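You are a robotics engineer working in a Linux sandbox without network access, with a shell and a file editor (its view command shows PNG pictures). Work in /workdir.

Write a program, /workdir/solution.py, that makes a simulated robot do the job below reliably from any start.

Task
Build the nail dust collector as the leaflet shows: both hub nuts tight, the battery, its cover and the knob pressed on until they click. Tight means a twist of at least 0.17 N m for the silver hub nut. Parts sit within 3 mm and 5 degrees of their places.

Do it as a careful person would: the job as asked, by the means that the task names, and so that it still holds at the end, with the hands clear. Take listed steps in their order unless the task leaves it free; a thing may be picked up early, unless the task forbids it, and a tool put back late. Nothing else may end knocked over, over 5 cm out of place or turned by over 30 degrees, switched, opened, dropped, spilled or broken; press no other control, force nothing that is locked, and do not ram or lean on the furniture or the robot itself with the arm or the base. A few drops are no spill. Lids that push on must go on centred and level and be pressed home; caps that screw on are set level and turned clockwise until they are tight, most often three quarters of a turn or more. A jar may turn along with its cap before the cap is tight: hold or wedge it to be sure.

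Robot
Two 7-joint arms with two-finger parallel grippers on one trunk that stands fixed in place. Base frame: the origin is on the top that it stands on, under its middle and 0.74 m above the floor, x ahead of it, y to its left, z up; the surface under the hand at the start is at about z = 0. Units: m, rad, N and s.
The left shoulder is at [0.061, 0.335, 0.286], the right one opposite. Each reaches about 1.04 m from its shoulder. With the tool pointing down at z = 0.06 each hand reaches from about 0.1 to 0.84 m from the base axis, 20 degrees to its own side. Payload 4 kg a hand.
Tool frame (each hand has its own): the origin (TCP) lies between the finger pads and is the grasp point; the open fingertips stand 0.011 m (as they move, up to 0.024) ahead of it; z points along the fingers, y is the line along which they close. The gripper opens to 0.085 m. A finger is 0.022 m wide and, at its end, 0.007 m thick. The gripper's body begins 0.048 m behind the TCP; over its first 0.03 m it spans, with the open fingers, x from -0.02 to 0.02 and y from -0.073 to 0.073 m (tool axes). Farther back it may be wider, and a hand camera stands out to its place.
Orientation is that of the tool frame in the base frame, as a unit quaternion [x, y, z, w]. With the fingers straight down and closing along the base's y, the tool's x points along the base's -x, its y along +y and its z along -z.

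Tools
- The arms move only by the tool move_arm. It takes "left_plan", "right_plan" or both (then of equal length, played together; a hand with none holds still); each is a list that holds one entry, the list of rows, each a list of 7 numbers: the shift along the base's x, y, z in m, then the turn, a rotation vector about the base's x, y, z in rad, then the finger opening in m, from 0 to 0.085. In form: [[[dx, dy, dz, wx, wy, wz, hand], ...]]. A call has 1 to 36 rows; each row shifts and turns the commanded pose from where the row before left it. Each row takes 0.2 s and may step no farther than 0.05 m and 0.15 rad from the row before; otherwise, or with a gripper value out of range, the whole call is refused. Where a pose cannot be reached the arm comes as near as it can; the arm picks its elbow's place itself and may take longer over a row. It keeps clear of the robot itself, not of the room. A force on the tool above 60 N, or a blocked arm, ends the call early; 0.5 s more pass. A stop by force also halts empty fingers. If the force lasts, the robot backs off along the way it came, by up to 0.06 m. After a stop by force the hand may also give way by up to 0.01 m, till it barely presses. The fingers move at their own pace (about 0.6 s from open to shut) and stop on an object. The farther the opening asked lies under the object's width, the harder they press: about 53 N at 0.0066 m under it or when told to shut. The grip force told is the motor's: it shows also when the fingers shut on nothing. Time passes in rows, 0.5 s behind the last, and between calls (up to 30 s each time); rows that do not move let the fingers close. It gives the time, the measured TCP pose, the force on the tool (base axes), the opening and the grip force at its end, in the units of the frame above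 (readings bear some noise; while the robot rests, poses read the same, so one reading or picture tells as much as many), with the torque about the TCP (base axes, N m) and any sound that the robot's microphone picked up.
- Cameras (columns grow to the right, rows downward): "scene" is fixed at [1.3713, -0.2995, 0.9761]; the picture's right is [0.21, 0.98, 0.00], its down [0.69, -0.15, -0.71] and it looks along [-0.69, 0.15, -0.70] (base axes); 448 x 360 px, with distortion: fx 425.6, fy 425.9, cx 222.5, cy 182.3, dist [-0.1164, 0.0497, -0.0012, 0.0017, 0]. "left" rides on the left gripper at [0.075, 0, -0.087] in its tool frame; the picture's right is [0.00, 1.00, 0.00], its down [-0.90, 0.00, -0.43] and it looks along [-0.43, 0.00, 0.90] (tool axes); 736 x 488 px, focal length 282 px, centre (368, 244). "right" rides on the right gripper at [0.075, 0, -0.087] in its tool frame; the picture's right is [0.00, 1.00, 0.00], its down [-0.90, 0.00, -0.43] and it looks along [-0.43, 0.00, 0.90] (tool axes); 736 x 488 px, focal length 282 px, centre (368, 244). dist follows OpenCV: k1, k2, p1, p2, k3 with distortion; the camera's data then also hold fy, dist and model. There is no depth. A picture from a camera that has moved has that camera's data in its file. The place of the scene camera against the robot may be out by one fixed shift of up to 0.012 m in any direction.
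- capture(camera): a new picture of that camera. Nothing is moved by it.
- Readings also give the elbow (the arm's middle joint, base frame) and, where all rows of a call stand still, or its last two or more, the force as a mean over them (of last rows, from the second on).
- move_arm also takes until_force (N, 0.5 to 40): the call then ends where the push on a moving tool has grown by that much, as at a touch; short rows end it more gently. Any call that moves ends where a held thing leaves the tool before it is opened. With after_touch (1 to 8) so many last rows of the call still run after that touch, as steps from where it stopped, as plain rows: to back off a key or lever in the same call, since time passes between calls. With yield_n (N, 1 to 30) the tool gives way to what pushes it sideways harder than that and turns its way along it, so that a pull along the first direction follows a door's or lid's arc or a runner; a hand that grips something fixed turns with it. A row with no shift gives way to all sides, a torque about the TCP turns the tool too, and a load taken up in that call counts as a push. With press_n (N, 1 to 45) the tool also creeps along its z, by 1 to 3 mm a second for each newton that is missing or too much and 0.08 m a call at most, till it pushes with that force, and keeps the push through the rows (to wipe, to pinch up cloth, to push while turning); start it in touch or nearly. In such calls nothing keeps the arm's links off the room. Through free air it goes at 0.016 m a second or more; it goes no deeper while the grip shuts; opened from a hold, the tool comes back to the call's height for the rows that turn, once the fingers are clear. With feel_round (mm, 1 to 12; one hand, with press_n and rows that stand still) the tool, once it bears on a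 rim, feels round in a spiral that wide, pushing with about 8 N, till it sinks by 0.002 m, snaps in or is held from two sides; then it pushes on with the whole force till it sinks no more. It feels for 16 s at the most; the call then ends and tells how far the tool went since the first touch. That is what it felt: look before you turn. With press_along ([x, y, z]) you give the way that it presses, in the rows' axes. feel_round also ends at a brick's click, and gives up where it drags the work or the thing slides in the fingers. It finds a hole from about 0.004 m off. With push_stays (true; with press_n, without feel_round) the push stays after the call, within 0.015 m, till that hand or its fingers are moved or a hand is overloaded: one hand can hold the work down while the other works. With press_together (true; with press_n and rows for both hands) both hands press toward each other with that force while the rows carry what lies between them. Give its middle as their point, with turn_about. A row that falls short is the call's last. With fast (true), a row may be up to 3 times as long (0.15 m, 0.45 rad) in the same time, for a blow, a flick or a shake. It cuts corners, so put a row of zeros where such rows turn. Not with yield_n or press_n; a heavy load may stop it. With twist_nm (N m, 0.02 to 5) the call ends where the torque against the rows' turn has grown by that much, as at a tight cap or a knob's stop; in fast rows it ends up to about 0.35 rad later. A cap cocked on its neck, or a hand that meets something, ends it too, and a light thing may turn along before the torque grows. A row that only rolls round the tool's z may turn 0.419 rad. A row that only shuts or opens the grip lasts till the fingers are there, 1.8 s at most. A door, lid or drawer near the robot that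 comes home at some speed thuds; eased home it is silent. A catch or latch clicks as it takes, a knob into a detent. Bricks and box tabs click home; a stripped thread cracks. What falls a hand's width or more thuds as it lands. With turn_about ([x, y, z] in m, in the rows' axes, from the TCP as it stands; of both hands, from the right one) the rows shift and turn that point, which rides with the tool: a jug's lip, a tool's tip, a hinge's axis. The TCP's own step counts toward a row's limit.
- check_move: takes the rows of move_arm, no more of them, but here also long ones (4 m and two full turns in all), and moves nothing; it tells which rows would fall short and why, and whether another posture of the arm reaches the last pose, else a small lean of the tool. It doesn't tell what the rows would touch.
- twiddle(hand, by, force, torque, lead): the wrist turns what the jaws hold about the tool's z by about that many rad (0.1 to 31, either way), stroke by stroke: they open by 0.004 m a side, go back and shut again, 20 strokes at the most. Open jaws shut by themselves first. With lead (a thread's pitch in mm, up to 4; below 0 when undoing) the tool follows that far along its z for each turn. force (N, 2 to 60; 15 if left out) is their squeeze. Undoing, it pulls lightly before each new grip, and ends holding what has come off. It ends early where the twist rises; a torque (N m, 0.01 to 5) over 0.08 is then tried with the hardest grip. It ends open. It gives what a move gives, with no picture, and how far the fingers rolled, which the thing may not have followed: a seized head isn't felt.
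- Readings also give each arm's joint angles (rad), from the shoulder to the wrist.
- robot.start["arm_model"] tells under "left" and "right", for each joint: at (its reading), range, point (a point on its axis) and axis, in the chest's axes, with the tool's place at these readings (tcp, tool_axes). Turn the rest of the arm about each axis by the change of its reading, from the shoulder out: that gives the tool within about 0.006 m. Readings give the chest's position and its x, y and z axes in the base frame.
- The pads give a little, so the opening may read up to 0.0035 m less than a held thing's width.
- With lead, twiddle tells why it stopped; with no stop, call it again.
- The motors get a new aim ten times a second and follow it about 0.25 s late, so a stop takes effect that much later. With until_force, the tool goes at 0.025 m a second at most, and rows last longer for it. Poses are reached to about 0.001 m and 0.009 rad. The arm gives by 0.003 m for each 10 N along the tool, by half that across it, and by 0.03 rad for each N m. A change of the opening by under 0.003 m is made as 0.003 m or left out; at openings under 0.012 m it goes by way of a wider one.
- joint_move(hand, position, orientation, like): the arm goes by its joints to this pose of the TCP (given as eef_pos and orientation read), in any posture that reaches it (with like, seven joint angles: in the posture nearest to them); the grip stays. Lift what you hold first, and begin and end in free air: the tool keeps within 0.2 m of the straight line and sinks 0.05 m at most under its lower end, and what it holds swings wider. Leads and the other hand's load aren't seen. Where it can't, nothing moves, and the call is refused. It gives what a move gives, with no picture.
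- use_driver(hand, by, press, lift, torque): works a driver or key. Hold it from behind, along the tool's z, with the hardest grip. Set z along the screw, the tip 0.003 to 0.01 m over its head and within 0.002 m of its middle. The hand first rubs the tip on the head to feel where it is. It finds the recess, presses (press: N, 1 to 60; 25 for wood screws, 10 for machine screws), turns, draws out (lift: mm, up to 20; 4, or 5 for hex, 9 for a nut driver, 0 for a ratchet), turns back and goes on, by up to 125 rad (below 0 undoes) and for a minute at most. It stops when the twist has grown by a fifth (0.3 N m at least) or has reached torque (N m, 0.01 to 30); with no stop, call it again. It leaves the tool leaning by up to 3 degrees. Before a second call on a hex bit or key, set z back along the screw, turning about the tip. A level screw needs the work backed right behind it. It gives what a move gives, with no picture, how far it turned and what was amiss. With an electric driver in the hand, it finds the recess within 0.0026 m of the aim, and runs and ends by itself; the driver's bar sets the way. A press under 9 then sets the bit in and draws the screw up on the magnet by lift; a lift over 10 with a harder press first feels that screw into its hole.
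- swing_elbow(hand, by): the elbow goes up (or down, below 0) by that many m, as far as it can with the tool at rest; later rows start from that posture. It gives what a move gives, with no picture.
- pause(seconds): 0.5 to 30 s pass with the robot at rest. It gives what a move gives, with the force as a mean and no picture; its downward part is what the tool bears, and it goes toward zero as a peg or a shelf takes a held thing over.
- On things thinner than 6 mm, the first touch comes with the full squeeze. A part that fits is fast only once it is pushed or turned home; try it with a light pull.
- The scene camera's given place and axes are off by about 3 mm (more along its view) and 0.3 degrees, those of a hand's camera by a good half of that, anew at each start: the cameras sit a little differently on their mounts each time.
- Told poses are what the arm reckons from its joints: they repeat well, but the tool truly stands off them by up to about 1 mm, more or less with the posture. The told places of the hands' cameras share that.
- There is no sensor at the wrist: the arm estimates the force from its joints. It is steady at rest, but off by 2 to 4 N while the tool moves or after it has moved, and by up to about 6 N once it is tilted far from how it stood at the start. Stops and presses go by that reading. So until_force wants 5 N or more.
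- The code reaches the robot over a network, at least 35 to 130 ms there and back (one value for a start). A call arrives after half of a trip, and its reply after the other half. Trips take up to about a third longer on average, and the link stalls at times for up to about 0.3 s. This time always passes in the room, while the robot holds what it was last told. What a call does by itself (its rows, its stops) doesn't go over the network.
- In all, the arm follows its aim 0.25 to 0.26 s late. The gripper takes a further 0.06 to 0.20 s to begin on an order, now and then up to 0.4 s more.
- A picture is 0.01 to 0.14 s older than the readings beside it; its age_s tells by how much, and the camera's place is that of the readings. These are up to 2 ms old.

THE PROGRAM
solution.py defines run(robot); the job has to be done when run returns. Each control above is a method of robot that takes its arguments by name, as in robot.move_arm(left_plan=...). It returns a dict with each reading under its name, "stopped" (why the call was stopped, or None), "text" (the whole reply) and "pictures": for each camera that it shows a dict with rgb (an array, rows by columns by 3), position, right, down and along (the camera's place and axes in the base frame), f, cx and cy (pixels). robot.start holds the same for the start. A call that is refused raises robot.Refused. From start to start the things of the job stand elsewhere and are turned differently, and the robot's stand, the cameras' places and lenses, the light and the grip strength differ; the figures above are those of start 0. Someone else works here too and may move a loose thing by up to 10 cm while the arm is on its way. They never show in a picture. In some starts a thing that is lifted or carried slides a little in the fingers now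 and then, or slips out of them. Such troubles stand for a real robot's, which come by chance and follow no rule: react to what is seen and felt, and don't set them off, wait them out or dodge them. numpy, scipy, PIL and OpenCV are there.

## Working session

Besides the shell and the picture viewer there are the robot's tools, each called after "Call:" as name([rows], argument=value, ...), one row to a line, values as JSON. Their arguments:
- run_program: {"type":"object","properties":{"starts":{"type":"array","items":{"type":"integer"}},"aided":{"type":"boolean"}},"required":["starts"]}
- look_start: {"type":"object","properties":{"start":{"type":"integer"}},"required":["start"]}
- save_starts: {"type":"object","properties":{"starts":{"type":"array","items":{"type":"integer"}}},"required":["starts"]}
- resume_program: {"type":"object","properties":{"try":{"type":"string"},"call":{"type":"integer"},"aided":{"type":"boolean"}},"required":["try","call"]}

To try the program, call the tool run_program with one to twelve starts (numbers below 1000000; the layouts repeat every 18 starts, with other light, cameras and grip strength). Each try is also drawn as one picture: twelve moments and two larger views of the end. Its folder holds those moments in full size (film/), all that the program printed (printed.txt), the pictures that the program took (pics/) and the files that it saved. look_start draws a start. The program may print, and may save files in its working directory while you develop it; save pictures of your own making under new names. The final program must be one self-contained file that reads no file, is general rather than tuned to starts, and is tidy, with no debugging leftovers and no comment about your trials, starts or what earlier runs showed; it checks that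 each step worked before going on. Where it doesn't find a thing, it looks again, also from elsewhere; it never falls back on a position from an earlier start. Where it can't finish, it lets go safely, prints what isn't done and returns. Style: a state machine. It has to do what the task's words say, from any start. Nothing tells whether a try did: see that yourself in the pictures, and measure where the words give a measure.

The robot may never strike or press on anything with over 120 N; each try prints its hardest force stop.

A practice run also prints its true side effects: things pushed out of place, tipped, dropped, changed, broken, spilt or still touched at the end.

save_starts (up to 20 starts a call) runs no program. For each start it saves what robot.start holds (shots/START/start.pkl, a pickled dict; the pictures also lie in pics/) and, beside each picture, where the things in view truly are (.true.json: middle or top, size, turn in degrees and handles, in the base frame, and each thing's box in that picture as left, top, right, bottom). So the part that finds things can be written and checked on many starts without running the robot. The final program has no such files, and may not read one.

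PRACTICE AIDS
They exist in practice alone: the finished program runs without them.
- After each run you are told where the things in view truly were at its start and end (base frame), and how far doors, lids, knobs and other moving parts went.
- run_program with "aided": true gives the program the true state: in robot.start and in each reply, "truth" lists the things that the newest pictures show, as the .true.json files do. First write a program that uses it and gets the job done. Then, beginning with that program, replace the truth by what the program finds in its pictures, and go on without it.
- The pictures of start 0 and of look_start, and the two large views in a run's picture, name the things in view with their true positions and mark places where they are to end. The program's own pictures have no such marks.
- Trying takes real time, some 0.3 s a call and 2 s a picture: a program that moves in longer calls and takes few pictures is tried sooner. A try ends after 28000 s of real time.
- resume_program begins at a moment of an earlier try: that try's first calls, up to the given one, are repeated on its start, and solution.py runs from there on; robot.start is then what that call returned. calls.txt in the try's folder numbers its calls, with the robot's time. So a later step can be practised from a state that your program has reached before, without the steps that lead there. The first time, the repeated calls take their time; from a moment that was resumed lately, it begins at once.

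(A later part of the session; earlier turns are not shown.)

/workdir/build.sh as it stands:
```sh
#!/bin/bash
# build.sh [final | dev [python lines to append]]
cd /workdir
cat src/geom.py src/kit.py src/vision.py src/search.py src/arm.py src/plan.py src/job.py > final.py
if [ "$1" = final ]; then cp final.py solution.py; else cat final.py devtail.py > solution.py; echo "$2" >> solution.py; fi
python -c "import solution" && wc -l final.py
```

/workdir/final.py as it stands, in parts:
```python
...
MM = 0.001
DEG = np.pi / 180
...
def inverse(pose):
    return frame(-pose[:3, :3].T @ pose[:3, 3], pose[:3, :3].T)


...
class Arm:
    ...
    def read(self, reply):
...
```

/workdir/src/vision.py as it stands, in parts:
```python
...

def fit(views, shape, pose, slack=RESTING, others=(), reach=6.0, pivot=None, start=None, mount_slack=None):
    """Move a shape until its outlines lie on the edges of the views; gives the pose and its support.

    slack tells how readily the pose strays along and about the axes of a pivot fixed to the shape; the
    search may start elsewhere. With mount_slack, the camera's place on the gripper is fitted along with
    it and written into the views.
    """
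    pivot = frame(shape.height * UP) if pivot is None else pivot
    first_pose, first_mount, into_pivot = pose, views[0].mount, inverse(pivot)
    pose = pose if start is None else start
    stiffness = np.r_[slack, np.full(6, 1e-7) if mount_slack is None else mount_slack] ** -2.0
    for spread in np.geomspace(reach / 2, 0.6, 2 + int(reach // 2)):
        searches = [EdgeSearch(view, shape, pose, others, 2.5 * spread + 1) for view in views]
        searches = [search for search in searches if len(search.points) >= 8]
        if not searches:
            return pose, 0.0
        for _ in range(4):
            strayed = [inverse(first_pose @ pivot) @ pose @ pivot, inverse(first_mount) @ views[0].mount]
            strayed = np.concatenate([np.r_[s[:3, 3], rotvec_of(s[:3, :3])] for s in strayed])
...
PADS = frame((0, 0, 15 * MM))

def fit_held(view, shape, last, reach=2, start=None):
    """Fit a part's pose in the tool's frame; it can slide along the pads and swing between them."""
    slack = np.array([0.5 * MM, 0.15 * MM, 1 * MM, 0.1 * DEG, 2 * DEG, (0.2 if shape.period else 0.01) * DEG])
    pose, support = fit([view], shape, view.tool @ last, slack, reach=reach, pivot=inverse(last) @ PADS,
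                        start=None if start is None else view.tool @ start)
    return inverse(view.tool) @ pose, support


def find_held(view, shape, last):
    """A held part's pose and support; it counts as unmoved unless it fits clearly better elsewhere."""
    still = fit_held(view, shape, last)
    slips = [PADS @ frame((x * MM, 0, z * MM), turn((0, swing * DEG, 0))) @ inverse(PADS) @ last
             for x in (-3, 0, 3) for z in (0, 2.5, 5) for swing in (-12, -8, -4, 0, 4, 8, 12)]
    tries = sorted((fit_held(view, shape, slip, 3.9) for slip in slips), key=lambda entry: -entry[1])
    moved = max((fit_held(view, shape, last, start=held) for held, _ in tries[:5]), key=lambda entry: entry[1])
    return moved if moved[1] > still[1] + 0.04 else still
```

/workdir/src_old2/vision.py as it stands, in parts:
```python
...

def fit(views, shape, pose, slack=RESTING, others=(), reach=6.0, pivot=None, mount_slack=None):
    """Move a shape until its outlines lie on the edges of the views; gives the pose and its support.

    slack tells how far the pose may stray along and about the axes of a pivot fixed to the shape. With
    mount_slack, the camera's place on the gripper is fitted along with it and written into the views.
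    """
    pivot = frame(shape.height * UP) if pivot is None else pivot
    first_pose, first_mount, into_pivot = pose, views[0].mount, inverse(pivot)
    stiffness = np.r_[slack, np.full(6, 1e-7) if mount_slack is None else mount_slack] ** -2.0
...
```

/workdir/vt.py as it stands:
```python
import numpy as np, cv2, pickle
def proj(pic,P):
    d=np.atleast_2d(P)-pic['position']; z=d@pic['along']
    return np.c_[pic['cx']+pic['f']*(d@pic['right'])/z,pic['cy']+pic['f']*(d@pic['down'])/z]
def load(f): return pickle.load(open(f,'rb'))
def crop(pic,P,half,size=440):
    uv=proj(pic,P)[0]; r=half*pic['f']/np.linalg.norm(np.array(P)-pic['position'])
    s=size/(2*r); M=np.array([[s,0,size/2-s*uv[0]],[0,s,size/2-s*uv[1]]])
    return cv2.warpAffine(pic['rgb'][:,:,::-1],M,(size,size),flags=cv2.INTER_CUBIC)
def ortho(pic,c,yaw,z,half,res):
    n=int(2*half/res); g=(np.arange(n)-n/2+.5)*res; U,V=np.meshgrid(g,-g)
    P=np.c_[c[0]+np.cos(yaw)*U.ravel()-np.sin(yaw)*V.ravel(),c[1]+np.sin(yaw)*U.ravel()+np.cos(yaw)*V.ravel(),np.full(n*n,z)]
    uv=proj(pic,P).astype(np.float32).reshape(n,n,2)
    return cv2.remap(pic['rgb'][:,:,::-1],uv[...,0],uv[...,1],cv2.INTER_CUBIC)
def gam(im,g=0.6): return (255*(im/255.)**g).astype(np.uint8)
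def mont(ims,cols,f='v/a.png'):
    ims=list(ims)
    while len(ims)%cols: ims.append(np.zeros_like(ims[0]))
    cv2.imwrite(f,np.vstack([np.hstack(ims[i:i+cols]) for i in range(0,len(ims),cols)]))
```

```bash
cd /workdir && cat devtail.py dv.py t3.py
```

```text
# ================================================================ development tail
import pickle, time, os, traceback
np.set_printoptions(precision=2, suppress=True, linewidth=170)
SHAPES = {s.name: s for s in [BASE] + [st.shape for st in STEPS]}
def P(pose): return np.r_[pose[:3,3]/MM, np.degrees(yaw_of(pose)), np.degrees(tilt_of(pose))]
import builtins
_dev=[]
def print(*a,**k):
    if not _dev: _dev.append(open('dev.txt','w'))
    builtins.print(*a,file=_dev[0],flush=True)
    if a and str(a[0]).startswith(('stopped','not done','the ','Traceback')): builtins.print(*a)
class Spy:
    def __init__(s, r, n=0): s.r=r; s.start=r.start; s.n=n; s.Refused=r.Refused; s.log=open('log.txt','w'); s.idle='none'; s.t=0
    def __getattr__(s, k):
        f=getattr(s.r,k)
        def g(**kw):
            s.n+=1
            s.log.write(f"--- {s.n} {k} { {a:(b if 'plan' not in a else (len(b[0]),np.round(np.sum(b[0],0)[:6],4).tolist(),round(b[0][-1][6],4))) for a,b in kw.items()} }\n")
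            r=f(**kw); s.last=r; s.t=r.get('time_s',s.t)
            s.log.write('\n'.join(l for l in r['text'].split('\n') if not l.startswith((s.idle,'chest')) and 'elbow' not in l and 'allow' not in l)+'\n'); s.log.flush()
            for l in r['text'].split('\n'):
                if not l.startswith(('left','right','chest','time_s','taken','strokes')) and 'changed by as much as was asked' not in l: print('      !',s.n,l[:170])
            return r
        return g
_depth=[0]
def _quiet(f):
    def g(*a,**k):
        _depth[0]+=1
        try: return f(*a,**k)
        finally: _depth[0]-=1
    return g
_fit,_detect,_look,_lower=fit,_quiet(detect),Arm.look,Arm.lower
def fit(views,shape,pose,*a,**k):
    p,s=_fit(views,shape,pose,*a,**k)
    if not _depth[0]: print('    fit',shape.name,round(s,2),P(inverse(pose)@p))
    return p,s
_find_held=_quiet(find_held)
def find_held(view,shape,last):
    h,s=_find_held(view,shape,last); d=h@inverse(last); print('    held',round(s,2),'slid',(apply(d,PADS[:3,3])-PADS[:3,3])/MM,np.degrees(rotvec_of(d[:3,:3]))); return h,s
_confirm=_quiet(confirm)
def confirm(views,shape,pose,others):
    r=_confirm(views,shape,pose,others)
    if not _depth[0] and r and min(r)<.6: print('    confirm',shape.name,np.array(r),P(pose))
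    return r
def detect(views,shape,floor,*a,**k):
    t=time.time(); F=_detect(views,shape,floor,*a,**k)
    print('    detect',shape.name,floor,round(time.time()-t,1),'s',[(round(float(r),2),*np.round(P(p)[[0,1,3]]).astype(int).tolist()) for r,p in F[:4]]); return F
def look(self):
    v=_look(self); n=self.robot.n; print('    look',n)
    d=dict(v.__dict__); d['image']=v.image.astype(np.uint8)
    j=JOB[0]; pickle.dump(dict(view=d,state=STATE[0],done=j.done,base=j.base,held=j.held,bias=j.bias,part=j.part and (j.part[0].name,j.part[1]),loose=[(s.name,p) for s,p in j.loose],truth=self.robot.last.get('truth')),open(f'v{n:04d}.pkl','wb'))
    return v
def lower(self,goal,*a,**k):
    r=_lower(self,goal,*a,**k); print('    lower',round(r/MM,1),self.force,(self.tool[:2,3]-goal[:2,3])/MM); return r
Arm.look,Arm.lower=look,lower
JOB,STATE=[None],[None]
def _save(j,name):
    d={k:v for k,v in j.__dict__.items() if k not in ('robot','arms','arm','assembly','loose','part','grasp','first_views')}
    d.update(arms=[{a:b for a,b in arm.__dict__.items() if a!='robot'} for arm in j.arms],arm=j.arm and j.arms.index(j.arm),loose=[(s.name,p) for s,p in j.loose],part=j.part and (j.part[0].name,j.part[1]),grasp=j.grasp and j.grasp.__dict__,state=name,n=j.robot.n)
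    pickle.dump(d,open(f's{j.robot.n:04d}.pkl','wb'))
def _load(robot,f):
    d=pickle.load(open(f,'rb')); j=Job.__new__(Job); j.__dict__.update(d); j.robot=Spy(robot,d['n']); j.first_views=[]; j.arms=[]
    for a in d['arms']:
        arm=Arm.__new__(Arm); arm.__dict__.update(a); arm.robot=j.robot; j.arms.append(arm)
    j.arm=j.arms[d['arm']]; j.loose=[(SHAPES[n],p) for n,p in d['loose']]; j.assembly=BASE
    for st in STEPS[:j.done]: j.assembly=j.assembly.with_part(st.shape,st.seat,st.weight)
    if d['part']: j.part=next((t for t in j.loose if np.array_equal(t[1],d['part'][1])),(SHAPES[d['part'][0]],d['part'][1]))
    if d['grasp']: j.grasp=Grasp.__new__(Grasp); j.grasp.__dict__.update(d['grasp'])
    return j,getattr(j,d['state'])
RESUME,UNTIL=None,99
def run(robot):
    T0=time.time()
    if RESUME: job,state=_load(robot,RESUME); job.visits[state.__name__]-=1
    else: job=Job(Spy(robot)); state=job.find_base
    JOB[0]=job
    def wrapped(state):
        def g():
            STATE[0]=state.__name__
            if job.arm: job.robot.idle='left' if job.arm.side=='right' else 'right'
            print(f'== {job.done} {state.__name__} call {job.robot.n} t {job.robot.t} real {time.time()-T0:.0f}',flush=True); _save(job,state.__name__)
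            if job.done>=UNTIL: return None
            n=state(); return n and wrapped(n)
        g.__name__=state.__name__; return g
    try: job.run(wrapped(state))
    except Exception: print(traceback.format_exc())
    builtins.print('done',job.done,'real',round(time.time()-T0))
import pickle,glob,json
from vt import mont,gam
exec(open('src/geom.py').read()); exec(open('src/kit.py').read()); exec(open('src/vision.py').read()); exec(open('src/search.py').read())
np.set_printoptions(precision=2,suppress=True,linewidth=160)
_a=np.radians(25.48)
MOUNT0=frame([0.075,0,-0.0875],np.array([[0,1,0],[-np.cos(_a),0,-np.sin(_a)],[-np.sin(_a),0,np.cos(_a)]]).T)
def oldview(f,off=(-1.35e-3,-.3e-3,.25e-3),mount=MOUNT0):
    d=pickle.load(open(f,'rb')); p=d['pic']
    Rc=Rotation.from_matrix(np.array([p['right'],p['down'],p['along']]).T).as_matrix()
    return View(p,frame(p['position']-off,Rc)@inverse(MOUNT0),mount,d['last']['right_gripper_width'])
def overlay(view,items,size=660,half=None,g=0.75,centre=None):
    pts=[]
    for shape,pose,*o in items:
        s=EdgeSearch(view,shape,pose,o[0] if o else (),3)
        if len(s.points): pts.append(s.pixels)
    allp=np.vstack(pts) if pts else np.array([[0,0],[736,488.]])
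    ref=pts[0] if pts else allp
    lo,hi=ref.min(0),ref.max(0); c=(lo+hi)/2; r=(hi-lo).max()/2+12
    if half: r=half
    if centre is not None: c=np.array(centre,float)
    k=size/2/r; M=np.array([[k,0,size/2-k*c[0]],[0,k,size/2-k*c[1]]])
    im=gam(cv2.warpAffine(np.clip(view.image[:,:,::-1],0,255).astype(np.uint8),M,(size,size),flags=cv2.INTER_CUBIC),g)
    for p in allp@M[:,:2].T+M[:,2]: cv2.circle(im,(int(round(p[0]*16)),int(round(p[1]*16))),17,(0,0,255),-1,cv2.LINE_AA,4)
    return im
def orthov(view,pose,z,half,size=660,g=0.75,grid=5):
    res=2*half/size; a=(np.arange(size)-size/2+.5)*res; U,V=np.meshgrid(a,-a)
    uv=view.project(apply(pose,np.c_[U.ravel(),V.ravel(),np.full(size*size,z)]))[0].reshape(size,size,2)
    im=gam(np.clip(view.sample(uv)[:,:,::-1],0,255).astype(np.uint8),g)
    for m in np.arange(-200,200,grid):
        x=int(round(size/2+m*MM/res-.5))
        if 0<=x<size:
            L=10 if m%(2*grid)==0 else 5
            cv2.line(im,(x,0),(x,L),(0,0,255)); cv2.line(im,(0,x),(L,x),(0,0,255))
            if L==10: cv2.putText(im,str(m),(x-8,22),0,.33,(0,0,255)); cv2.putText(im,str(-m),(12,x+3),0,.33,(0,0,255))
    return im
def newview(f,mount=MOUNT0,h='right'):
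    d=pickle.load(open(f,'rb')); l=d['last']
    return View(d['pic'],frame(l[h+'_eef_pos'],Rotation.from_quat(l[h+'_orientation']).as_matrix()),mount,l[h+'_gripper_width'])
class S_: pass
def mk(outl,blocks,h,sp=2):
    s=S_(); P=[rounded_outline(*np.array(o[:6],float)*MM,sp*MM) for o in outl]
    s.points=np.vstack([p[0] for p in P]); s.tangents=np.vstack([p[1] for p in P]); s.weights=np.ones(len(s.points))
    s.ids=np.concatenate([np.full(len(p[0]),i) for i,p in enumerate(P)])
    s.blocks=np.array(blocks,float).reshape(-1,7)*MM; s.height=h*MM; s.outl=outl; return s
def refine(views,poses,shape,free,spread=0.6):
    """per outline: solve cx,cy,w,d,z"""
    out=[]
    S=[EdgeSearch(v,shape,p,(),3) for v,p in zip(views,poses)]
    for j,o in enumerate(shape.outl):
        A=[];b=[];W=[]
        for s,p in zip(S,poses):
            if not len(s.points): continue
            miss,w,slope,local=s.match(p,spread); m=shape.ids[s.index]==j
            own=(slope@(s.view.camera[:3,:3].T@p[:3,:3]))[m]*MM; q=s.points[m]/MM-(o[0],o[1],0)
            if o[2]==o[3]==2*o[4]:
                A.append(np.c_[own[:,:2],(own[:,:2]*q[:,:2]).sum(1)/o[2],0*q[:,0],own[:,2]])
            else: A.append(np.c_[own[:,:2],own[:,0]*np.sign(q[:,0])/2,own[:,1]*np.sign(q[:,1])/2,own[:,2]])
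            b.append(miss[m]);W.append(w[m])
        A=np.vstack(A);b=np.concatenate(b);W=np.concatenate(W)
        f=np.array([c in free[j] for c in 'xywdz']); A=A*f
        d=np.linalg.solve(A.T@(A*W[:,None])+np.eye(5),A.T@(W*b))
        n=list(o); circ=o[2]==o[3]==2*o[4]
        n[0]+=d[0];n[1]+=d[1];n[2]+=d[2];n[3]+=d[3];n[5]+=d[4]
        if circ: n[3]=n[2];n[4]=n[2]/2
        out.append((tuple(n),W.mean() if len(W) else 0,len(W)))
    return out
NAMES={'dust collector base':BASE,'fan motor':MOTOR,'fan impeller':IMPELLER,'silver hub nut':NUT,'orange battery pack':BATTERY,'speed knob':KNOB,'battery cover':COVER,'fan shroud':SHROUD,'pleated dust filter':FILTER,'steel grille':GRILLE,'wrist rest':REST}
def startview(s,h):
    d=pickle.load(open(f'shots/{s}/start.pkl','rb'))
    return View(d['pictures'][h],frame(d[h+'_eef_pos'],Rotation.from_quat(d[h+'_orientation']).as_matrix()),MOUNT0,0.085)
def truth(s):
    T={}
    for c in ('scene','left','right'):
        for t in json.load(open(f'shots/{s}/pics/000_{c}.true.json'))['things']:
            if t['name'] in NAMES: T[t['name'],tuple(t['centre'])]=(NAMES[t['name']],level(*t['centre'][:2],.008,t['yaw']*DEG))
    return list(T.values())
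exec(open('src/arm.py').read()); exec(open('src/plan.py').read())
def kept(f):
    d=pickle.load(open(f,'rb')); v=View.__new__(View); v.__dict__.update(d.pop('view')); v.image=v.image.astype(np.float32); return v,d
def P(pose): return np.r_[pose[:3,3]/MM,np.degrees(yaw_of(pose)),np.degrees(tilt_of(pose))]
def zoom(view,point,half,size=440,g=0.7):
    c=view.project(np.array([point]))[0][0]; k=size/2/half
    M=np.array([[k,0,size/2-k*c[0]],[0,k,size/2-k*c[1]]])
    return gam(cv2.warpAffine(np.clip(view.image[:,:,::-1],0,255).astype(np.uint8),M,(size,size),flags=cv2.INTER_CUBIC),g)
exec(open('dv.py').read())
import time
rng=np.random.default_rng(1)
items=[(STEPS[k].shape,f'runs/{"008" if k<6 else "010"}_start0/held_{k}.pkl',f'runs/{"008" if k<6 else "010"}_start0/over_{k}.pkl') for k in range(14)]
items+=[(MOTOR,'runs/012_start4/v0047.pkl','runs/012_start4/v0051.pkl'),(MOTOR,'runs/012_start1/v0064.pkl','runs/012_start1/v0068.pkl')]
def err(a,b):
    d=inverse(a)@b; return f"({np.hypot(*d[:2,3])/MM:.1f},{d[2,3]/MM:.1f},{np.degrees(tilt_of(d)):.1f})"
for sh,fa,fb in items:
    va,da=kept(fa); vb,db=kept(fb); held=db['held']
    ref,s0=fit_held(va,sh,held,2); t=time.time(); now,s1=find_held(vb,sh,ref); t=time.time()-t
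    line=f"{sh.name[:8]:8s} {s0:.2f} bias{err(held,ref)} {s1:.2f} {err(ref,now)} {t:.1f}s |"
    for i in range(5):
        slip=PADS@frame((rng.uniform(-3,3)*MM,0,rng.uniform(-1,6)*MM),turn((0,rng.uniform(-10,10)*DEG*(i%2),0)))@inverse(PADS)
        h,s=find_held(vb,sh,inverse(slip)@now); line+=f" {s:.2f}{err(now,h)}"
    print(line)
```

```bash
cd /workdir && python - <<'E'
import re
s=open('src/vision.py').read()
s=s.replace("pivot=None, start=None, mount_slack=None):","pivot=None, mount_slack=None):")
s=s.replace('''    slack tells how readily the pose strays along and about the axes of a pivot fixed to the shape; the
    search may start elsewhere. With mount_slack, the camera's place on the gripper is fitted along with
    it and written into the views.
''','''    slack tells how readily the pose strays along and about the axes of a pivot fixed to the shape.
    With mount_slack, the camera's place on the gripper is fitted along with it and written into the views.
''')
s=s.replace("    pose = pose if start is None else start\n","")
s=s.replace("def fit_held(view, shape, last, reach=2, start=None):","def fit_held(view, shape, last, reach=2):")
s=s.replace("0.15 * MM, 1 * MM, 0.1 * DEG, 2 * DEG,","0.15 * MM, 0.7 * MM, 0.1 * DEG, 1.2 * DEG,")
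s=s.replace('''pivot=inverse(last) @ PADS,
                        start=None if start is None else view.tool @ start)''','''pivot=inverse(last) @ PADS)''')
s=s.replace("fit_held(view, shape, last, start=held)","fit_held(view, shape, held)")
open('src/vision.py','w').write(s)
E
tail -22 src/vision.py; python t3.py; ./build.sh dev ""
```

```text
                    view.mount = mount
    return pose, sum(s.support(pose) for s in searches) / sum(s.weights.sum() for s in searches)


PADS = frame((0, 0, 15 * MM))


def fit_held(view, shape, last, reach=2):
    """Fit a part's pose in the tool's frame; it can slide along the pads and swing between them."""
    slack = np.array([0.5 * MM, 0.15 * MM, 0.7 * MM, 0.1 * DEG, 1.2 * DEG, (0.2 if shape.period else 0.01) * DEG])
    pose, support = fit([view], shape, view.tool @ last, slack, reach=reach, pivot=inverse(last) @ PADS)
    return inverse(view.tool) @ pose, support


def find_held(view, shape, last):
    """A held part's pose and support; it counts as unmoved unless it fits clearly better elsewhere."""
    still = fit_held(view, shape, last)
    slips = [PADS @ frame((x * MM, 0, z * MM), turn((0, swing * DEG, 0))) @ inverse(PADS) @ last
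             for x in (-3, 0, 3) for z in (0, 2.5, 5) for swing in (-12, -8, -4, 0, 4, 8, 12)]
    tries = sorted((fit_held(view, shape, slip, 3.9) for slip in slips), key=lambda entry: -entry[1])
    moved = max((fit_held(view, shape, held) for held, _ in tries[:5]), key=lambda entry: entry[1])
    return moved if moved[1] > still[1] + 0.04 else still
motor    0.41 bias(1.9,0.5,3.1) 0.88 (3.5,-0.1,3.3) 0.8s | 0.88(0.0,0.0,0.0) 0.88(0.0,0.0,0.0) 0.88(0.0,-0.1,0.0) 0.88(0.0,0.0,0.0) 0.88(0.0,0.0,0.0)
motor    0.65 bias(2.1,0.4,2.8) 0.88 (0.5,0.2,2.5) 0.8s | 0.88(0.0,-0.1,0.1) 0.88(0.1,-0.2,0.2) 0.85(0.3,0.5,0.1) 0.88(0.1,-0.3,0.2) 0.87(0.1,0.1,0.0)
impeller 0.83 bias(1.1,0.6,0.3) 0.86 (0.1,-0.1,0.1) 0.6s | 0.86(0.0,-0.1,0.0) 0.86(0.1,-0.2,0.0) 0.86(0.0,-0.0,0.0) 0.86(0.1,-0.1,0.0) 0.85(0.0,0.0,0.1)
impeller 0.80 bias(1.0,0.6,0.2) 0.87 (0.2,-0.2,0.0) 0.6s | 0.86(0.2,0.4,0.0) 0.88(0.1,-0.1,0.0) 0.87(0.2,-0.3,0.1) 0.88(0.1,-0.2,0.0) 0.88(0.1,-0.2,0.0)
hub nut  0.94 bias(0.8,1.0,0.8) 0.91 (0.1,-0.2,0.6) 0.5s | 0.90(0.3,0.3,0.3) 0.91(0.7,-0.8,0.4) 0.91(0.4,-0.5,0.2) 0.91(0.8,-0.8,0.4) 0.91(0.8,-0.9,0.5)
hub nut  0.91 bias(0.9,0.9,1.0) 0.90 (0.1,-0.2,0.5) 0.5s | 0.91(0.7,-0.8,0.4) 0.91(0.9,-1.0,0.5) 0.91(1.0,-1.1,0.7) 0.91(1.1,-1.2,0.6) 0.91(0.9,-1.0,0.6)
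battery  0.95 bias(0.2,0.3,0.1) 0.92 (0.1,0.2,0.1) 0.7s | 0.92(0.0,-0.0,0.0) 0.92(0.0,-0.0,0.0) 0.92(0.0,-0.0,0.0) 0.92(0.0,-0.0,0.0) 0.92(0.0,0.0,0.0)
knob     0.90 bias(0.4,0.1,0.1) 0.91 (0.1,0.1,0.0) 0.5s | 0.91(0.0,-0.0,0.0) 0.91(0.2,0.3,0.1) 0.91(0.1,0.2,0.0) 0.88(0.2,-0.4,0.7) 0.91(0.0,-0.0,0.0)
battery  0.88 bias(0.7,-0.3,0.1) 0.89 (0.1,-0.1,0.1) 0.8s | 0.89(0.1,0.1,0.1) 0.87(0.4,0.5,0.4) 0.89(0.0,-0.0,0.0) 0.88(0.2,0.3,0.2) 0.89(0.1,0.0,0.0)
shroud   0.85 bias(0.2,0.2,0.1) 0.91 (0.1,0.0,0.0) 1.1s | 0.90(0.0,0.0,0.0) 0.91(0.0,0.0,0.0) 0.91(0.0,0.0,0.0) 0.90(0.0,0.0,0.0) 0.91(0.0,0.0,0.0)
filter   0.93 bias(0.2,0.5,0.1) 0.94 (0.0,0.0,0.0) 0.8s | 0.94(0.0,-0.0,0.0) 0.94(0.0,-0.0,0.0) 0.94(0.0,0.2,0.2) 0.94(0.0,-0.0,0.0) 0.94(0.0,-0.0,0.0)
filter   0.88 bias(0.2,0.5,0.4) 0.92 (0.0,0.0,0.1) 0.8s | 0.92(0.0,0.1,0.1) 0.92(0.0,0.0,0.0) 0.91(0.0,0.2,0.2) 0.92(0.0,-0.0,0.0) 0.92(0.0,-0.0,0.1)
grille   0.97 bias(0.6,0.1,0.2) 0.91 (0.1,-2.4,0.3) 0.6s | 0.91(0.0,-0.1,0.0) 0.89(0.0,-0.1,0.3) 0.91(0.0,-0.1,0.0) 0.91(0.0,-0.1,0.0) 0.91(0.0,-0.1,0.0)
wrist re 0.69 bias(0.4,-0.3,0.2) 0.63 (0.5,-0.1,0.4) 1.0s | 0.62(0.6,0.6,0.5) 0.63(0.0,0.0,0.0) 0.60(0.9,1.3,0.7) 0.63(0.0,-0.0,0.0) 0.63(0.1,0.0,0.0)
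motor    0.88 bias(0.2,0.3,0.1) 0.86 (0.0,-0.3,0.3) 0.8s | 0.87(0.1,0.2,0.1) 0.86(0.0,-0.0,0.0) 0.85(0.1,-0.1,0.1) 0.85(0.1,-0.1,0.1) 0.86(0.0,-0.0,0.0)
motor    0.92 bias(0.0,0.3,0.3) 0.78 (0.2,0.1,0.2) 0.8s | 0.80(0.1,-0.2,0.1) 0.79(0.1,-0.1,0.0) 0.80(0.1,-0.2,0.1) 0.80(0.1,-0.2,0.1) 0.79(0.0,-0.1,0.0)
1187 final.py
```

Call:
run_program(starts=[1,2,4])

```text
start 1: the program ran to its end; ended at 1075 s after 500 calls; force stops 0; side effects: none; picture: runs/013_start1/film.png
truly, at the start (base frame, m): dust collector base middle [0.512, -0.12, 0.029], turned 2.0 degrees; fan motor middle [0.703, -0.291, 0.037], turned 8.0 degrees; fan impeller middle [0.684, -0.192, 0.018], turned 2.0 degrees; pleated dust filter middle [0.68, -0.072, 0.021], turned 2.0 degrees; fan motor middle [0.82, -0.273, 0.037], turned 62.0 degrees; fan impeller middle [0.808, -0.191, 0.018], turned 152.0 degrees; pleated dust filter middle [0.788, -0.069, 0.021], turned 2.0 degrees; fan shroud middle [0.286, -0.078, 0.046], turned 2.0 degrees; steel grille middle [0.295, -0.294, 0.018], turned 2.0 degrees; wrist rest middle [0.292, -0.189, 0.048], turned 2.0 degrees; silver hub nut middle [0.446, -0.26, 0.014], turned 2.0 degrees; silver hub nut middle [0.506, -0.258, 0.014], turned 2.0 degrees; orange battery pack middle [0.463, -0.314, 0.02], turned 2.0 degrees; battery cover middle [0.578, -0.31, 0.015], turned 2.0 degrees; speed knob middle [0.581, -0.253, 0.016], turned 2.0 degrees; dust collector leaflet middle [0.552, 0.155, 0.133], turned 2.0 degrees
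truly, at the end (base frame, m): dust collector base middle [0.512, -0.12, 0.029], turned 2.0 degrees; fan motor middle [0.468, -0.117, 0.049], turned 2.0 degrees; fan impeller middle [0.467, -0.117, 0.056], turned 2.0 degrees; pleated dust filter middle [0.468, -0.117, 0.095], turned 2.0 degrees; fan impeller middle [0.556, -0.115, 0.056], turned 156.0 degrees; pleated dust filter middle [0.555, -0.115, 0.095], turned 2.0 degrees; fan shroud middle [0.512, -0.116, 0.072], turned 2.0 degrees; steel grille middle [0.511, -0.116, 0.113], turned 2.0 degrees; wrist rest middle [0.51, -0.045, 0.074], turned 2.0 degrees; silver hub nut middle [0.557, -0.114, 0.072], turned -16.0 degrees; silver hub nut middle [0.468, -0.117, 0.072], turned -16.0 degrees; orange battery pack middle [0.475, -0.194, 0.032], turned 2.0 degrees; battery cover middle [0.475, -0.194, 0.041], turned 2.0 degrees; speed knob middle [0.575, -0.19, 0.042], turned 2.0 degrees; dust collector leaflet middle [0.552, 0.155, 0.133], turned 2.0 degrees; dust collector board middle [0.514, -0.182, 0.004], turned 2.0 degrees
the dust collector is built
done 14 real 1707

start 2: the program ran to its end; ended at 1135 s after 537 calls; force stops 0; side effects: none; picture: runs/013_start2/film.png
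truly, at the start (base frame, m): dust collector base middle [0.57, 0.118, 0.029], turned 180.0 degrees; fan motor middle [0.385, 0.295, 0.037], turned -174.0 degrees; fan impeller middle [0.4, 0.195, 0.018], turned 180.0 degrees; pleated dust filter middle [0.4, 0.075, 0.021], turned 180.0 degrees; fan motor middle [0.323, 0.29, 0.037], turned -134.0 degrees; fan impeller middle [0.295, 0.195, 0.018], turned -160.0 degrees; pleated dust filter middle [0.292, 0.075, 0.021], turned 180.0 degrees; fan shroud middle [0.794, 0.068, 0.046], turned 180.0 degrees; steel grille middle [0.792, 0.284, 0.018], turned 180.0 degrees; wrist rest middle [0.792, 0.179, 0.048], turned 180.0 degrees; silver hub nut middle [0.656, 0.244, 0.014], turned 161.0 degrees; silver hub nut middle [0.58, 0.255, 0.014], turned 180.0 degrees; orange battery pack middle [0.625, 0.31, 0.02], turned 180.0 degrees; battery cover middle [0.51, 0.31, 0.015], turned 180.0 degrees; speed knob middle [0.505, 0.253, 0.016], turned 180.0 degrees; dust collector leaflet middle [0.603, -0.165, 0.133], turned 177.0 degrees
truly, at the end (base frame, m): dust collector base middle [0.57, 0.118, 0.029], turned 180.0 degrees; pleated dust filter middle [0.616, 0.112, 0.095], turned -180.0 degrees; pleated dust filter middle [0.527, 0.112, 0.095], turned 180.0 degrees; fan shroud middle [0.571, 0.113, 0.072], turned 180.0 degrees; steel grille middle [0.571, 0.112, 0.113], turned -180.0 degrees; wrist rest middle [0.57, 0.042, 0.074], turned 180.0 degrees; battery cover middle [0.61, 0.19, 0.041], turned 180.0 degrees; speed knob middle [0.51, 0.19, 0.042], turned -180.0 degrees; dust collector leaflet middle [0.603, -0.165, 0.133], turned 177.0 degrees; dust collector board middle [0.57, 0.18, 0.004], turned 180.0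 degrees
the motor slipped out
the filter slipped out
the dust collector is built
done 14 real 1752

start 4: the program ran to its end; ended at 1059 s after 504 calls; force stops 0; side effects: none; picture: runs/013_start4/film.png
truly, at the start (base frame, m): dust collector base middle [0.486, -0.107, 0.029], turned 135.0 degrees; fan motor middle [0.481, 0.148, 0.037], turned 141.0 degrees; fan impeller middle [0.421, 0.067, 0.018], turned 135.0 degrees; pleated dust filter middle [0.336, -0.018, 0.021], turned 135.0 degrees; fan motor middle [0.389, 0.245, 0.037], turned 163.0 degrees; fan impeller middle [0.33, 0.176, 0.018], turned 130.0 degrees; pleated dust filter middle [0.26, 0.059, 0.021], turned 135.0 degrees; fan shroud middle [0.61, -0.301, 0.046], turned 135.0 degrees; steel grille middle [0.761, -0.147, 0.018], turned 135.0 degrees; wrist rest middle [0.687, -0.221, 0.048], turned 135.0 degrees; silver hub nut middle [0.633, -0.06, 0.014], turned 135.0 degrees; silver hub nut middle [0.59, -0.018, 0.014], turned 135.0 degrees; orange battery pack middle [0.661, -0.011, 0.02], turned 135.0 degrees; battery cover middle [0.58, 0.071, 0.015], turned 135.0 degrees; speed knob middle [0.536, 0.034, 0.016], turned 135.0 degrees; dust collector leaflet middle [0.282, -0.253, 0.133], turned 128.0 degrees
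truly, at the end (base frame, m): dust collector base middle [0.487, -0.107, 0.029], turned 135.0 degrees; fan motor middle [0.515, -0.142, 0.049], turned 134.0 degrees; fan impeller middle [0.514, -0.142, 0.056], turned 134.0 degrees; pleated dust filter middle [0.515, -0.142, 0.095], turned 135.0 degrees; fan motor middle [0.452, -0.079, 0.049], turned 136.0 degrees; fan impeller middle [0.451, -0.079, 0.056], turned 132.0 degrees; pleated dust filter middle [0.452, -0.079, 0.095], turned 135.0 degrees; fan shroud middle [0.484, -0.11, 0.072], turned 135.0 degrees; steel grille middle [0.484, -0.11, 0.113], turned 135.0 degrees; wrist rest middle [0.433, -0.161, 0.074], turned 135.0 degrees; silver hub nut middle [0.452, -0.079, 0.072], turned 120.0 degrees; silver hub nut middle [0.515, -0.142, 0.072], turned 109.0 degrees; orange battery pack middle [0.566, -0.085, 0.032], turned 135.0 degrees; battery cover middle [0.566, -0.085, 0.041], turned 135.0 degrees; speed knob middle [0.495, -0.014, 0.042], turned 135.0 degrees; dust collector leaflet middle [0.282, -0.253, 0.133], turned 128.0 degrees
the dust collector is built
done 14 real 1706
```

```bash
cd /workdir && ls runs/013_start1 | grep -v pkl && cat runs/013_start1/printed.txt | head -30 && cat runs/013_start1/dev.txt | cut -c1-170 | head -330
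```

```text
calls.txt
dev.txt
film
film.png
log.txt
pics
printed.txt
solution.py
the dust collector is built
done 14 real 1707
== 0 find_base call 0 t 0 real 0
    detect base 0.008 1.7 s [(0.7, 511, -119, 2), (0.51, 511, -118, -178), (0.42, 508, -41, 2), (0.37, 511, -117, 91)]
    detect base 0.008 1.6 s [(0.79, 511, -120, 2), (0.58, 511, -120, -178), (0.5, 293, -254, 91), (0.41, 715, -215, 5)]
== 0 take_position call 0 t 0 real 3
== 0 calibrate call 6 t 21.8 real 16
    look 8
    detect base 0.008 0.7 s [(0.76, 513, -120, 2), (0.52, 513, -110, -178), (0.43, 317, -240, -89), (0.39, 514, -117, -88)]
    look 11
    look 14
    look 17
    look 20
    fit base 0.84 [-0.29 -0.22 -0.    0.03  0.  ]
== 0 survey call 20 t 38.9 real 33
    look 23
    look 26
    look 29
    look 32
    look 35
    look 38
    detect shroud 0.008 4.4 s [(0.86, 287, -77, 2), (0.63, 287, -73, 2), (0.51, 242, -34, 92), (0.41, 331, -76, 2)]
    detect wrist rest 0.008 3.7 s [(0.76, 292, -188, 2), (0.76, 292, -188, 2), (0.63, 279, -188, 2), (0.57, 322, -187, 2)]
    detect grille 0.008 4.4 s [(0.97, 296, -293, 2), (0.97, 297, -292, 2), (0.97, 296, -293, 2), (0.9, 296, -295, 3)]
    detect filter 0.008 1.4 s [(0.92, 789, -68, 2), (0.92, 790, -68, 2), (0.92, 681, -71, 2), (0.92, 681, -72, 2)]
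    detect motor 0.008 3.6 s [(0.81, 821, -273, 61), (0.81, 820, -273, 61), (0.8, 703, -291, 7), (0.8, 704, -291, 8)]
    detect battery 0.008 1.6 s [(0.87, 464, -313, 1), (0.87, 464, -315, 1), (0.87, 464, -314, 2), (0.58, 476, -314, 2)]
    detect impeller 0.008 0.5 s [(0.9, 809, -191, 3), (0.9, 809, -191, 1), (0.89, 685, -192, -1), (0.89, 685, -191, -1)]
    detect battery cover 0.008 2.7 s [(0.77, 579, -309, 2), (0.77, 578, -310, 2), (0.77, 579, -310, 2), (0.77, 579, -310, 2)]
    detect knob 0.008 1.2 s [(0.92, 582, -253, -2), (0.92, 582, -253, 2), (0.92, 582, -253, 0), (0.92, 581, -253, -2)]
    detect hub nut 0.008 1.0 s [(0.94, 447, -259, 3), (0.94, 447, -259, 4), (0.94, 447, -260, 10), (0.93, 507, -257, 1)]
== 0 approach call 38 t 66.6 real 78
    lower -0.6 [-0.6 -0.3  1.3] [-0.07  0.06]
    look 42
    fit motor 0.79 [0.61 0.12 0.   0.37 0.  ]
    detect motor 0.008000318497030843 0.3 s [(0.72, 703, -291, 8)]
== 0 pick call 42 t 90.2 real 94
    lower -0.3 [-0.2 -0.9  0.8] [ 0.24 -0.23]
    look 47
    fit motor 0.89 [0.06 0.03 0.   0.06 0.  ]
    fit motor 0.89 [ 0.12 -0.    0.07  0.    0.16]
== 0 carry call 47 t 97.3 real 108
== 0 align call 49 t 102.0 real 115
    look 51
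    held 0.78 slid [ 0.04  0.02 -0.06] [-0.01  0.03  0.02]
    fit base 0.83 [ 0.2  -0.04  0.    0.05  0.  ]
    lower -0.6 [-1.  -2.  -0.9] [-0.1  -0.89]
== 0 align call 53 t 106.1 real 121
    look 55
    held 0.77 slid [-0.02  0.    0.03] [-0.01  0.05  0.01]
    fit base 0.84 [-0.23 -0.24 -0.   -0.02  0.  ]
== 0 insert call 55 t 107.2 real 123
    lower -0.1 [ 0.6 -1.9  2. ] [0.7 0.6]
== 0 inspect call 60 t 116.3 real 134
    lower -0.1 [ 0.3 -1.1  0.3] [-0.45 -0.04]
    look 65
    fit base 0.87 [0.2  0.02 0.   0.01 0.  ]
    fit motor 0.62 [ 0.25  0.31  0.   -0.48  0.  ]
step 1: motor fitted
== 1 approach call 65 t 120.8 real 137
    lower 0.6 [ 0.3 -1.1  1.2] [0.7  0.06]
    look 70
    fit motor 0.71 [0.59 0.97 0.   0.13 0.  ]
    detect motor 0.008000104846540922 0.2 s [(0.64, 821, -272, 62)]
== 1 pick call 70 t 127.7 real 142
    lower -0.9 [-0.4 -1.1  1.9] [ 0.48 -0.51]
    look 76
    fit motor 0.72 [ 0.16 -0.03  0.    0.4   0.  ]
    fit motor 0.76 [-0.01 -0.25  0.55 -0.    0.18]
== 1 carry call 76 t 136.0 real 152
== 1 align call 78 t 140.8 real 157
    look 80
    held 0.74 slid [ 0.14  0.   -0.29] [-0.01 -0.02  0.01]
    fit base 0.87 [ 0.14  0.54 -0.   -0.05  0.  ]
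== 1 insert call 80 t 142.0 real 159
    lower 0.1 [-1.4 -1.   1.2] [-0.3  0. ]
== 1 inspect call 87 t 153.9 real 177
    lower 0.7 [ 0.6 -0.1  0.9] [0.74 0.18]
    look 92
    fit base 0.86 [-0.34 -0.1   0.    0.02  0.  ]
    fit motor 0.64 [-0.16 -0.27  0.   -0.66  0.  ]
step 2: motor fitted
== 2 approach call 92 t 158.4 real 180
    lower -0.5 [-0.6  0.   0.1] [-0.24  0.07]
    look 97
    fit impeller 0.86 [-0.39  0.24  0.    1.41  0.  ]
    detect impeller 0.007999999057494975 0.0 s [(0.78, 685, -191, -2)]
== 2 pick call 97 t 164.8 real 184
    lower 0.6 [-0.5 -0.2  1.4] [-0.65 -0.18]
    look 102
    fit impeller 0.82 [-0.13  0.03  0.   -6.37  0.  ]
    fit impeller 0.82 [0.08 0.02 0.05 0.   0.2 ]
== 2 carry call 102 t 171.8 real 195
== 2 align call 104 t 176.5 real 201
    look 106
    held 0.81 slid [ 0.21 -0.03 -0.25] [-0.   -0.13 -0.  ]
    fit base 0.82 [ 0.28 -0.14  0.   -0.06  0.  ]
== 2 insert call 106 t 177.7 real 204
    lower 0.1 [-0.1 -1.1  1.5] [ 0.2 -0.3]
== 2 inspect call 110 t 186.9 real 219
    look 114
    fit base 0.83 [ 0.3  -0.18 -0.    0.03  0.  ]
    fit impeller 0.85 [ 0.33 -0.02  0.    1.59  0.  ]
step 3: impeller fitted
== 3 approach call 114 t 190.2 real 222
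    lower 0.7 [ 0.  -1.4  0.9] [ 0.83 -0.24]
    look 118
    fit impeller 0.9 [-0.68  0.51 -0.    0.47  0.  ]
    detect impeller 0.007999998775317223 0.0 s [(0.81, 809, -190, 0)]
== 3 pick call 118 t 196.3 real 228
    lower -0.8 [-0.2 -1.4  0.9] [-0.16  0.39]
    look 123
    fit impeller 0.88 [-0.29  0.69 -0.    0.39  0.  ]
    fit impeller 0.88 [-0.07 -0.02 -0.12 -0.    0.14]
== 3 carry call 123 t 203.5 real 240
== 3 align call 125 t 208.3 real 245
    look 127
    held 0.86 slid [ 0.05  0.01 -0.12] [-0.   -0.06 -0.  ]
    fit base 0.98 [-0.3   0.34 -0.    0.04  0.  ]
== 3 insert call 127 t 209.5 real 248
    lower 0.3 [ 0.4 -0.2  1.4] [0.1 0.4]
== 3 inspect call 134 t 222.6 real 264
    look 138
    fit base 0.87 [-0.05 -0.03 -0.   -0.11  0.  ]
    fit impeller 0.92 [0.04 0.27 0.   1.57 0.  ]
step 4: impeller fitted
== 4 approach call 138 t 225.9 real 267
    lower -0.5 [-1.2 -0.2 -0.2] [ 0.38 -0.28]
    look 142
    fit hub nut 0.95 [-0.09 -0.33  0.   -0.09  0.  ]
    detect hub nut 0.008000004483328648 0.1 s [(0.84, 507, -257, 0)]
== 4 pick call 142 t 231.4 real 271
    lower -0.6 [-1.  -0.3  1.1] [-0.14 -0.15]
    look 147
    fit hub nut 0.94 [-0.42 -0.16  0.    1.03  0.  ]
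    fit hub nut 0.94 [ 0.05  0.07 -0.02 -0.    0.52]
== 4 carry call 147 t 238.2 real 280
== 4 align call 149 t 242.0 real 284
    look 151
    held 0.88 slid [ 0.02  0.02 -0.  ] [-0.    0.45 -0.  ]
    fit base 0.9 [-0.1  -0.02 -0.    0.05  0.  ]
== 4 insert call 151 t 243.1 real 287
    lower 0.3 [-1.3 -0.6  0.6] [0.3 0.2]
== 4 screw call 155 t 249.9 real 296
    lower -0.3 [-1.1 -0.5  1.4] [ 0.23 -0.02]
      ! 159 fingers rolled: 13.003
== 4 screw call 159 t 305.0 real 425
    lower 0.2 [-0.2 -1.4  0.2] [-0.47 -0.02]
      ! 163 fingers rolled: 13.003
== 4 screw call 163 t 362.8 real 542
    lower -0.0 [ 0.1 -1.3 -0.1] [-0.17  0.18]
      ! 167 fingers rolled: 11.903
      ! 167 stopped: the twist at the wrist rose to the torque asked for
== 4 screw call 167 t 425.9 real 681
    lower 0.3 [-0.9 -1.  -0.8] [ 0.03 -0.12]
      ! 171 fingers rolled: 0.035
      ! 171 stopped: the twist at the wrist rose to the torque asked for
    lower 0.3 [-0.8 -1.1  1.6] [ 0.03 -0.52]
== 4 inspect call 176 t 448.6 real 718
    look 180
    fit base 0.9 [-0.04 -0.16  0.    0.04  0.  ]
    fit hub nut 0.97 [-0.11  0.12  0.   -3.61  0.  ]
step 5: hub nut fitted
== 5 approach call 180 t 452.9 real 722
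    lower -0.2 [-1.5 -1.   0.8] [0.42 1.16]
    look 184
    fit hub nut 0.95 [-0.09 -0.29  0.    1.4   0.  ]
    detect hub nut 0.008000004915049002 0.1 s [(0.85, 447, -259, 0)]
== 5 pick call 184 t 458.1 real 725
    lower -0.2 [-1.1 -1.1  1.5] [0.1  0.15]
    look 189
    fit hub nut 0.94 [-0.39 -0.15  0.   -1.88  0.  ]
    fit hub nut 0.95 [ 0.05  0.06 -0.04 -0.    0.57]
== 5 carry call 189 t 464.9 real 733
== 5 align call 191 t 469.1 real 737
    look 193
    held 0.91 slid [-0.01  0.01  0.03] [ 0.    0.55 -0.  ]
    fit base 0.91 [-0.11  0.36 -0.   -0.04  0.  ]
== 5 insert call 193 t 470.2 real 739
    lower -0.1 [-3.8 -1.8  8.9] [-0.5 -0.6]
== 5 screw call 200 t 481.0 real 754
    lower -0.2 [-0.4  0.6  0.6] [-0.18 -0.55]
      ! 204 fingers rolled: 13.003
== 5 screw call 204 t 545.4 real 870
    lower 0.4 [-0.6 -0.3 -0.4] [ 0.92 -0.55]
      ! 210 fingers rolled: 13.003
== 5 screw call 210 t 610.7 real 989
    lower 0.8 [-1.  -0.1 -0.3] [ 0.62 -0.35]
      ! 217 fingers rolled: 12.235
      ! 217 stopped: the twist at the wrist rose to the torque asked for
== 5 screw call 217 t 674.6 real 1098
    lower -0.1 [-0.6  0.6  0.4] [-0.28 -0.55]
      ! 223 fingers rolled: 0.035
      ! 223 stopped: the twist at the wrist rose to the torque asked for
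    lower 0.4 [-1.6 -0.9  1.3] [ 0.42 -0.35]
== 5 inspect call 228 t 700.3 real 1133
    look 232
    fit base 0.9 [-0.01 -0.3  -0.   -0.01  0.  ]
    fit hub nut 0.97 [-0.16  0.08  0.   -3.34  0.  ]
step 6: hub nut fitted
== 6 approach call 232 t 704.2 real 1137
    lower 0.3 [-0.5 -1.   0.4] [-0.24  0.76]
    look 236
    fit battery 0.85 [-0.15 -0.57  0.    0.35  0.  ]
    detect battery 0.008000406347678478 0.2 s [(0.76, 464, -314, 2), (0.52, 478, -314, -178)]
== 6 pick call 236 t 709.6 real 1141
    lower -0.3 [-1.4 -1.   0.6] [ 0.29 -0.07]
    look 241
    fit battery 0.9 [-0.04  0.22 -0.   -0.17  0.  ]
    fit battery 0.93 [ 0.02 -0.32 -0.39  0.01  0.14]
== 6 carry call 241 t 716.7 real 1150
== 6 align call 243 t 719.7 real 1155
    look 245
    held 0.86 slid [-0.16  0.02  0.19] [-0.01 -0.18 -0.  ]
    fit base 0.77 [ 0.3  -0.27  0.   -0.08  0.  ]
== 6 insert call 245 t 720.9 real 1160
    lower -1.0 [-4.6 -1.  10.3] [-0.4  0. ]
== 6 press call 249 t 728.1 real 1173
    lower 7.1 [-1.7 -1.1 -0.1] [0.62 0.01]
      ! 265 heard: snap
    lower 1.1 [-0.8 -0.8  0.7] [0.42 0.31]
== 6 inspect call 270 t 755.8 real 1224
    lower 0.6 [-1.2 -0.5  0.5] [-0.88 -0.09]
    look 275
    fit base 0.87 [-0.08 -0.03 -0.    0.12  0.  ]
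    fit battery 0.76 [-0.03  0.06  0.   -0.02  0.  ]
step 7: battery fitted
== 7 approach call 275 t 760.6 real 1227
    lower 0.3 [-1.3 -1.1  1.5] [-1.25 -0.2 ]
    look 280
    fit knob 0.89 [-0.44  0.1  -0.   -9.02  0.  ]
    detect knob 0.007999996489615524 0.1 s [(0.81, 582, -253, 24), (0.41, 585, -247, -9)]
== 7 pick call 280 t 767.4 real 1231
    lower -0.5 [-1.5 -2.7  1.4] [0.39 0.08]
    look 285
    fit knob 0.78 [ 0.1   0.13  0.   -3.4   0.  ]
    fit knob 0.95 [ 0.13  0.28  0.27 -0.    0.19]
== 7 carry call 285 t 774.1 real 1239
== 7 align call 287 t 777.0 real 1242
    look 289
    held 0.98 slid [ 0.11 -0.01 -0.15] [ 0.    0.08 -0.  ]
    fit base 0.75 [ 0.13  0.25 -0.    0.05  0.  ]
== 7 insert call 289 t 778.1 real 1244
    lower 0.6 [-1.8 -1.8  1.2] [ 0.2 -0.2]
== 7 press call 296 t 789.1 real 1256
    lower 1.9 [-1.3 -1.8  1.5] [-0.2  0. ]
      ! 307 heard: snap
    lower 0.5 [-1.  -1.2  2.6] [ 0.5 -0.1]
== 7 inspect call 312 t 811.0 real 1295
    lower -0.4 [-0.9 -0.5  0.7] [ 0.21 -0.6 ]
    look 317
    fit base 0.83 [ 0.11  0.23 -0.   -0.07  0.01]
    fit knob 0.88 [-0.31 -0.03 -0.   -1.39  0.  ]
step 8: knob fitted
== 8 approach call 317 t 815.3 real 1298
    lower -0.6 [-1.5 -0.4  0.8] [-0.3  0.5]
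    look 322
    fit battery cover 0.76 [-0.36 -0.83 -0.    0.08  0.  ]
    detect battery cover 0.007999244653631967 0.1 s [(0.68, 579, -310, 2)]
== 8 pick call 322 t 821.7 real 1303
    lower -0.8 [-1.3 -1.9  0.3] [-0.16 -1.16]
    look 328
    fit battery cover 0.71 [ 0.6   0.05 -0.   -0.13  0.  ]
    fit battery cover 0.89 [-0.14 -0.45 -0.8  -0.    0.5 ]
== 8 carry call 328 t 830.0 real 1313
== 8 align call 330 t 833.7 real 1318
    look 332
    held 0.87 slid [-0.06 -0.12  0.18] [-0.   -0.15 -0.  ]
    fit base 0.75 [-0.11 -0.36 -0.    0.01  0.  ]
== 8 insert call 332 t 834.8 real 1320
    lower 0.5 [-1.3 -0.3  2.4] [0.2 0.7]
== 8 press call 339 t 845.5 real 1333
    lower 1.1 [-1.5 -1.1  1.5] [0.33 0.2 ]
      ! 349 heard: snap
    lower 0.1 [-1.1 -0.8  1.5] [ 0.03 -0.1 ]
== 8 inspect call 354 t 865.9 real 1372
    lower 0.4 [-1.  -1.   1.7] [ 0.54 -0.5 ]
    look 359
    fit base 0.86 [ 0.16 -0.02  0.    0.03  0.  ]
    fit battery cover 0.83 [-0.11 -0.02 -0.    0.27  0.  ]
step 9: battery cover fitted
== 9 approach call 359 t 870.5 real 1377
    look 363
    fit shroud 0.94 [-0.82  0.01  0.    0.08  0.  ]
    detect shroud 0.008001660388799417 0.3 s [(0.84, 287, -77, 2)]
== 9 pick call 363 t 875.4 real 1382
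    lower 0.4 [-1.4 -1.3  0.8] [-0.23  0.22]
    look 368
    fit shroud 0.9 [-0.37 -0.06  0.   -0.36  0.  ]
    fit shroud 0.92 [ 0.01 -0.05  0.1   0.01  0.09]
== 9 carry call 368 t 882.6 real 1392
== 9 align call 370 t 887.3 real 1398
    look 372
    held 0.91 slid [ 0.05 -0.06 -0.01] [0.03 0.1  0.03]
    fit base 0.93 [-0.38  0.3   0.   -0.07  0.  ]
    lower -0.8 [-1.1 -1.1 -0.6] [-0.08  0.38]
== 9 align call 374 t 892.7 real 1406
    look 376
    held 0.91 slid [-0.01 -0.02 -0.  ] [ 0.02 -0.03 -0.01]
    fit base 0.89 [-0.04 -0.07  0.   -0.02  0.  ]
== 9 insert call 376 t 893.8 real 1409
    lower 0.2 [-2.1 -0.9 -1.5] [0.4 0.1]
== 9 inspect call 380 t 901.5 real 1421
    look 383
    fit base 0.9 [ 0.16  0.02  0.   -0.08  0.  ]
    fit shroud 0.88 [0.31 0.23 0.   0.17 0.  ]
step 10: shroud fitted
== 10 approach call 383 t 903.9 real 1424
    lower 0.9 [-1.  -0.8  1.6] [-0.18 -0.76]
    look 387
    fit filter 0.94 [0.15 0.02 0.   0.03 0.  ]
    detect filter 0.00800029498148149 0.2 s [(0.84, 681, -71, 2)]
== 10 pick call 387 t 908.8 real 1429
    lower 0.4 [-1.3 -1.   0.9] [-0.13  0.01]
    look 392
    fit filter 0.93 [-0.21 -0.63  0.   -0.3   0.  ]
    fit filter 0.95 [ 0.   -0.01  0.27  0.    0.24]
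== 10 carry call 392 t 916.0 real 1439
== 10 align call 394 t 920.9 real 1446
    look 396
    held 0.94 slid [ 0.01  0.01 -0.04] [-0.01  0.02  0.01]
    fit base 0.85 [0.53 0.11 0.   0.29 0.  ]
== 10 insert call 396 t 922.0 real 1449
    lower -0.0 [-0.3 -0.1  2.4] [1.1 0.4]
== 10 inspect call 403 t 934.7 real 1470
    look 406
    fit base 0.85 [-0.15  0.09  0.   -0.1   0.  ]
    fit filter 0.71 [ 0.39 -1.96 -0.   -0.1   0.  ]
step 11: filter fitted
== 11 approach call 406 t 937.1 real 1472
    lower -0.3 [ 0.2 -0.7  1.8] [-0.38  0.2 ]
    look 410
```

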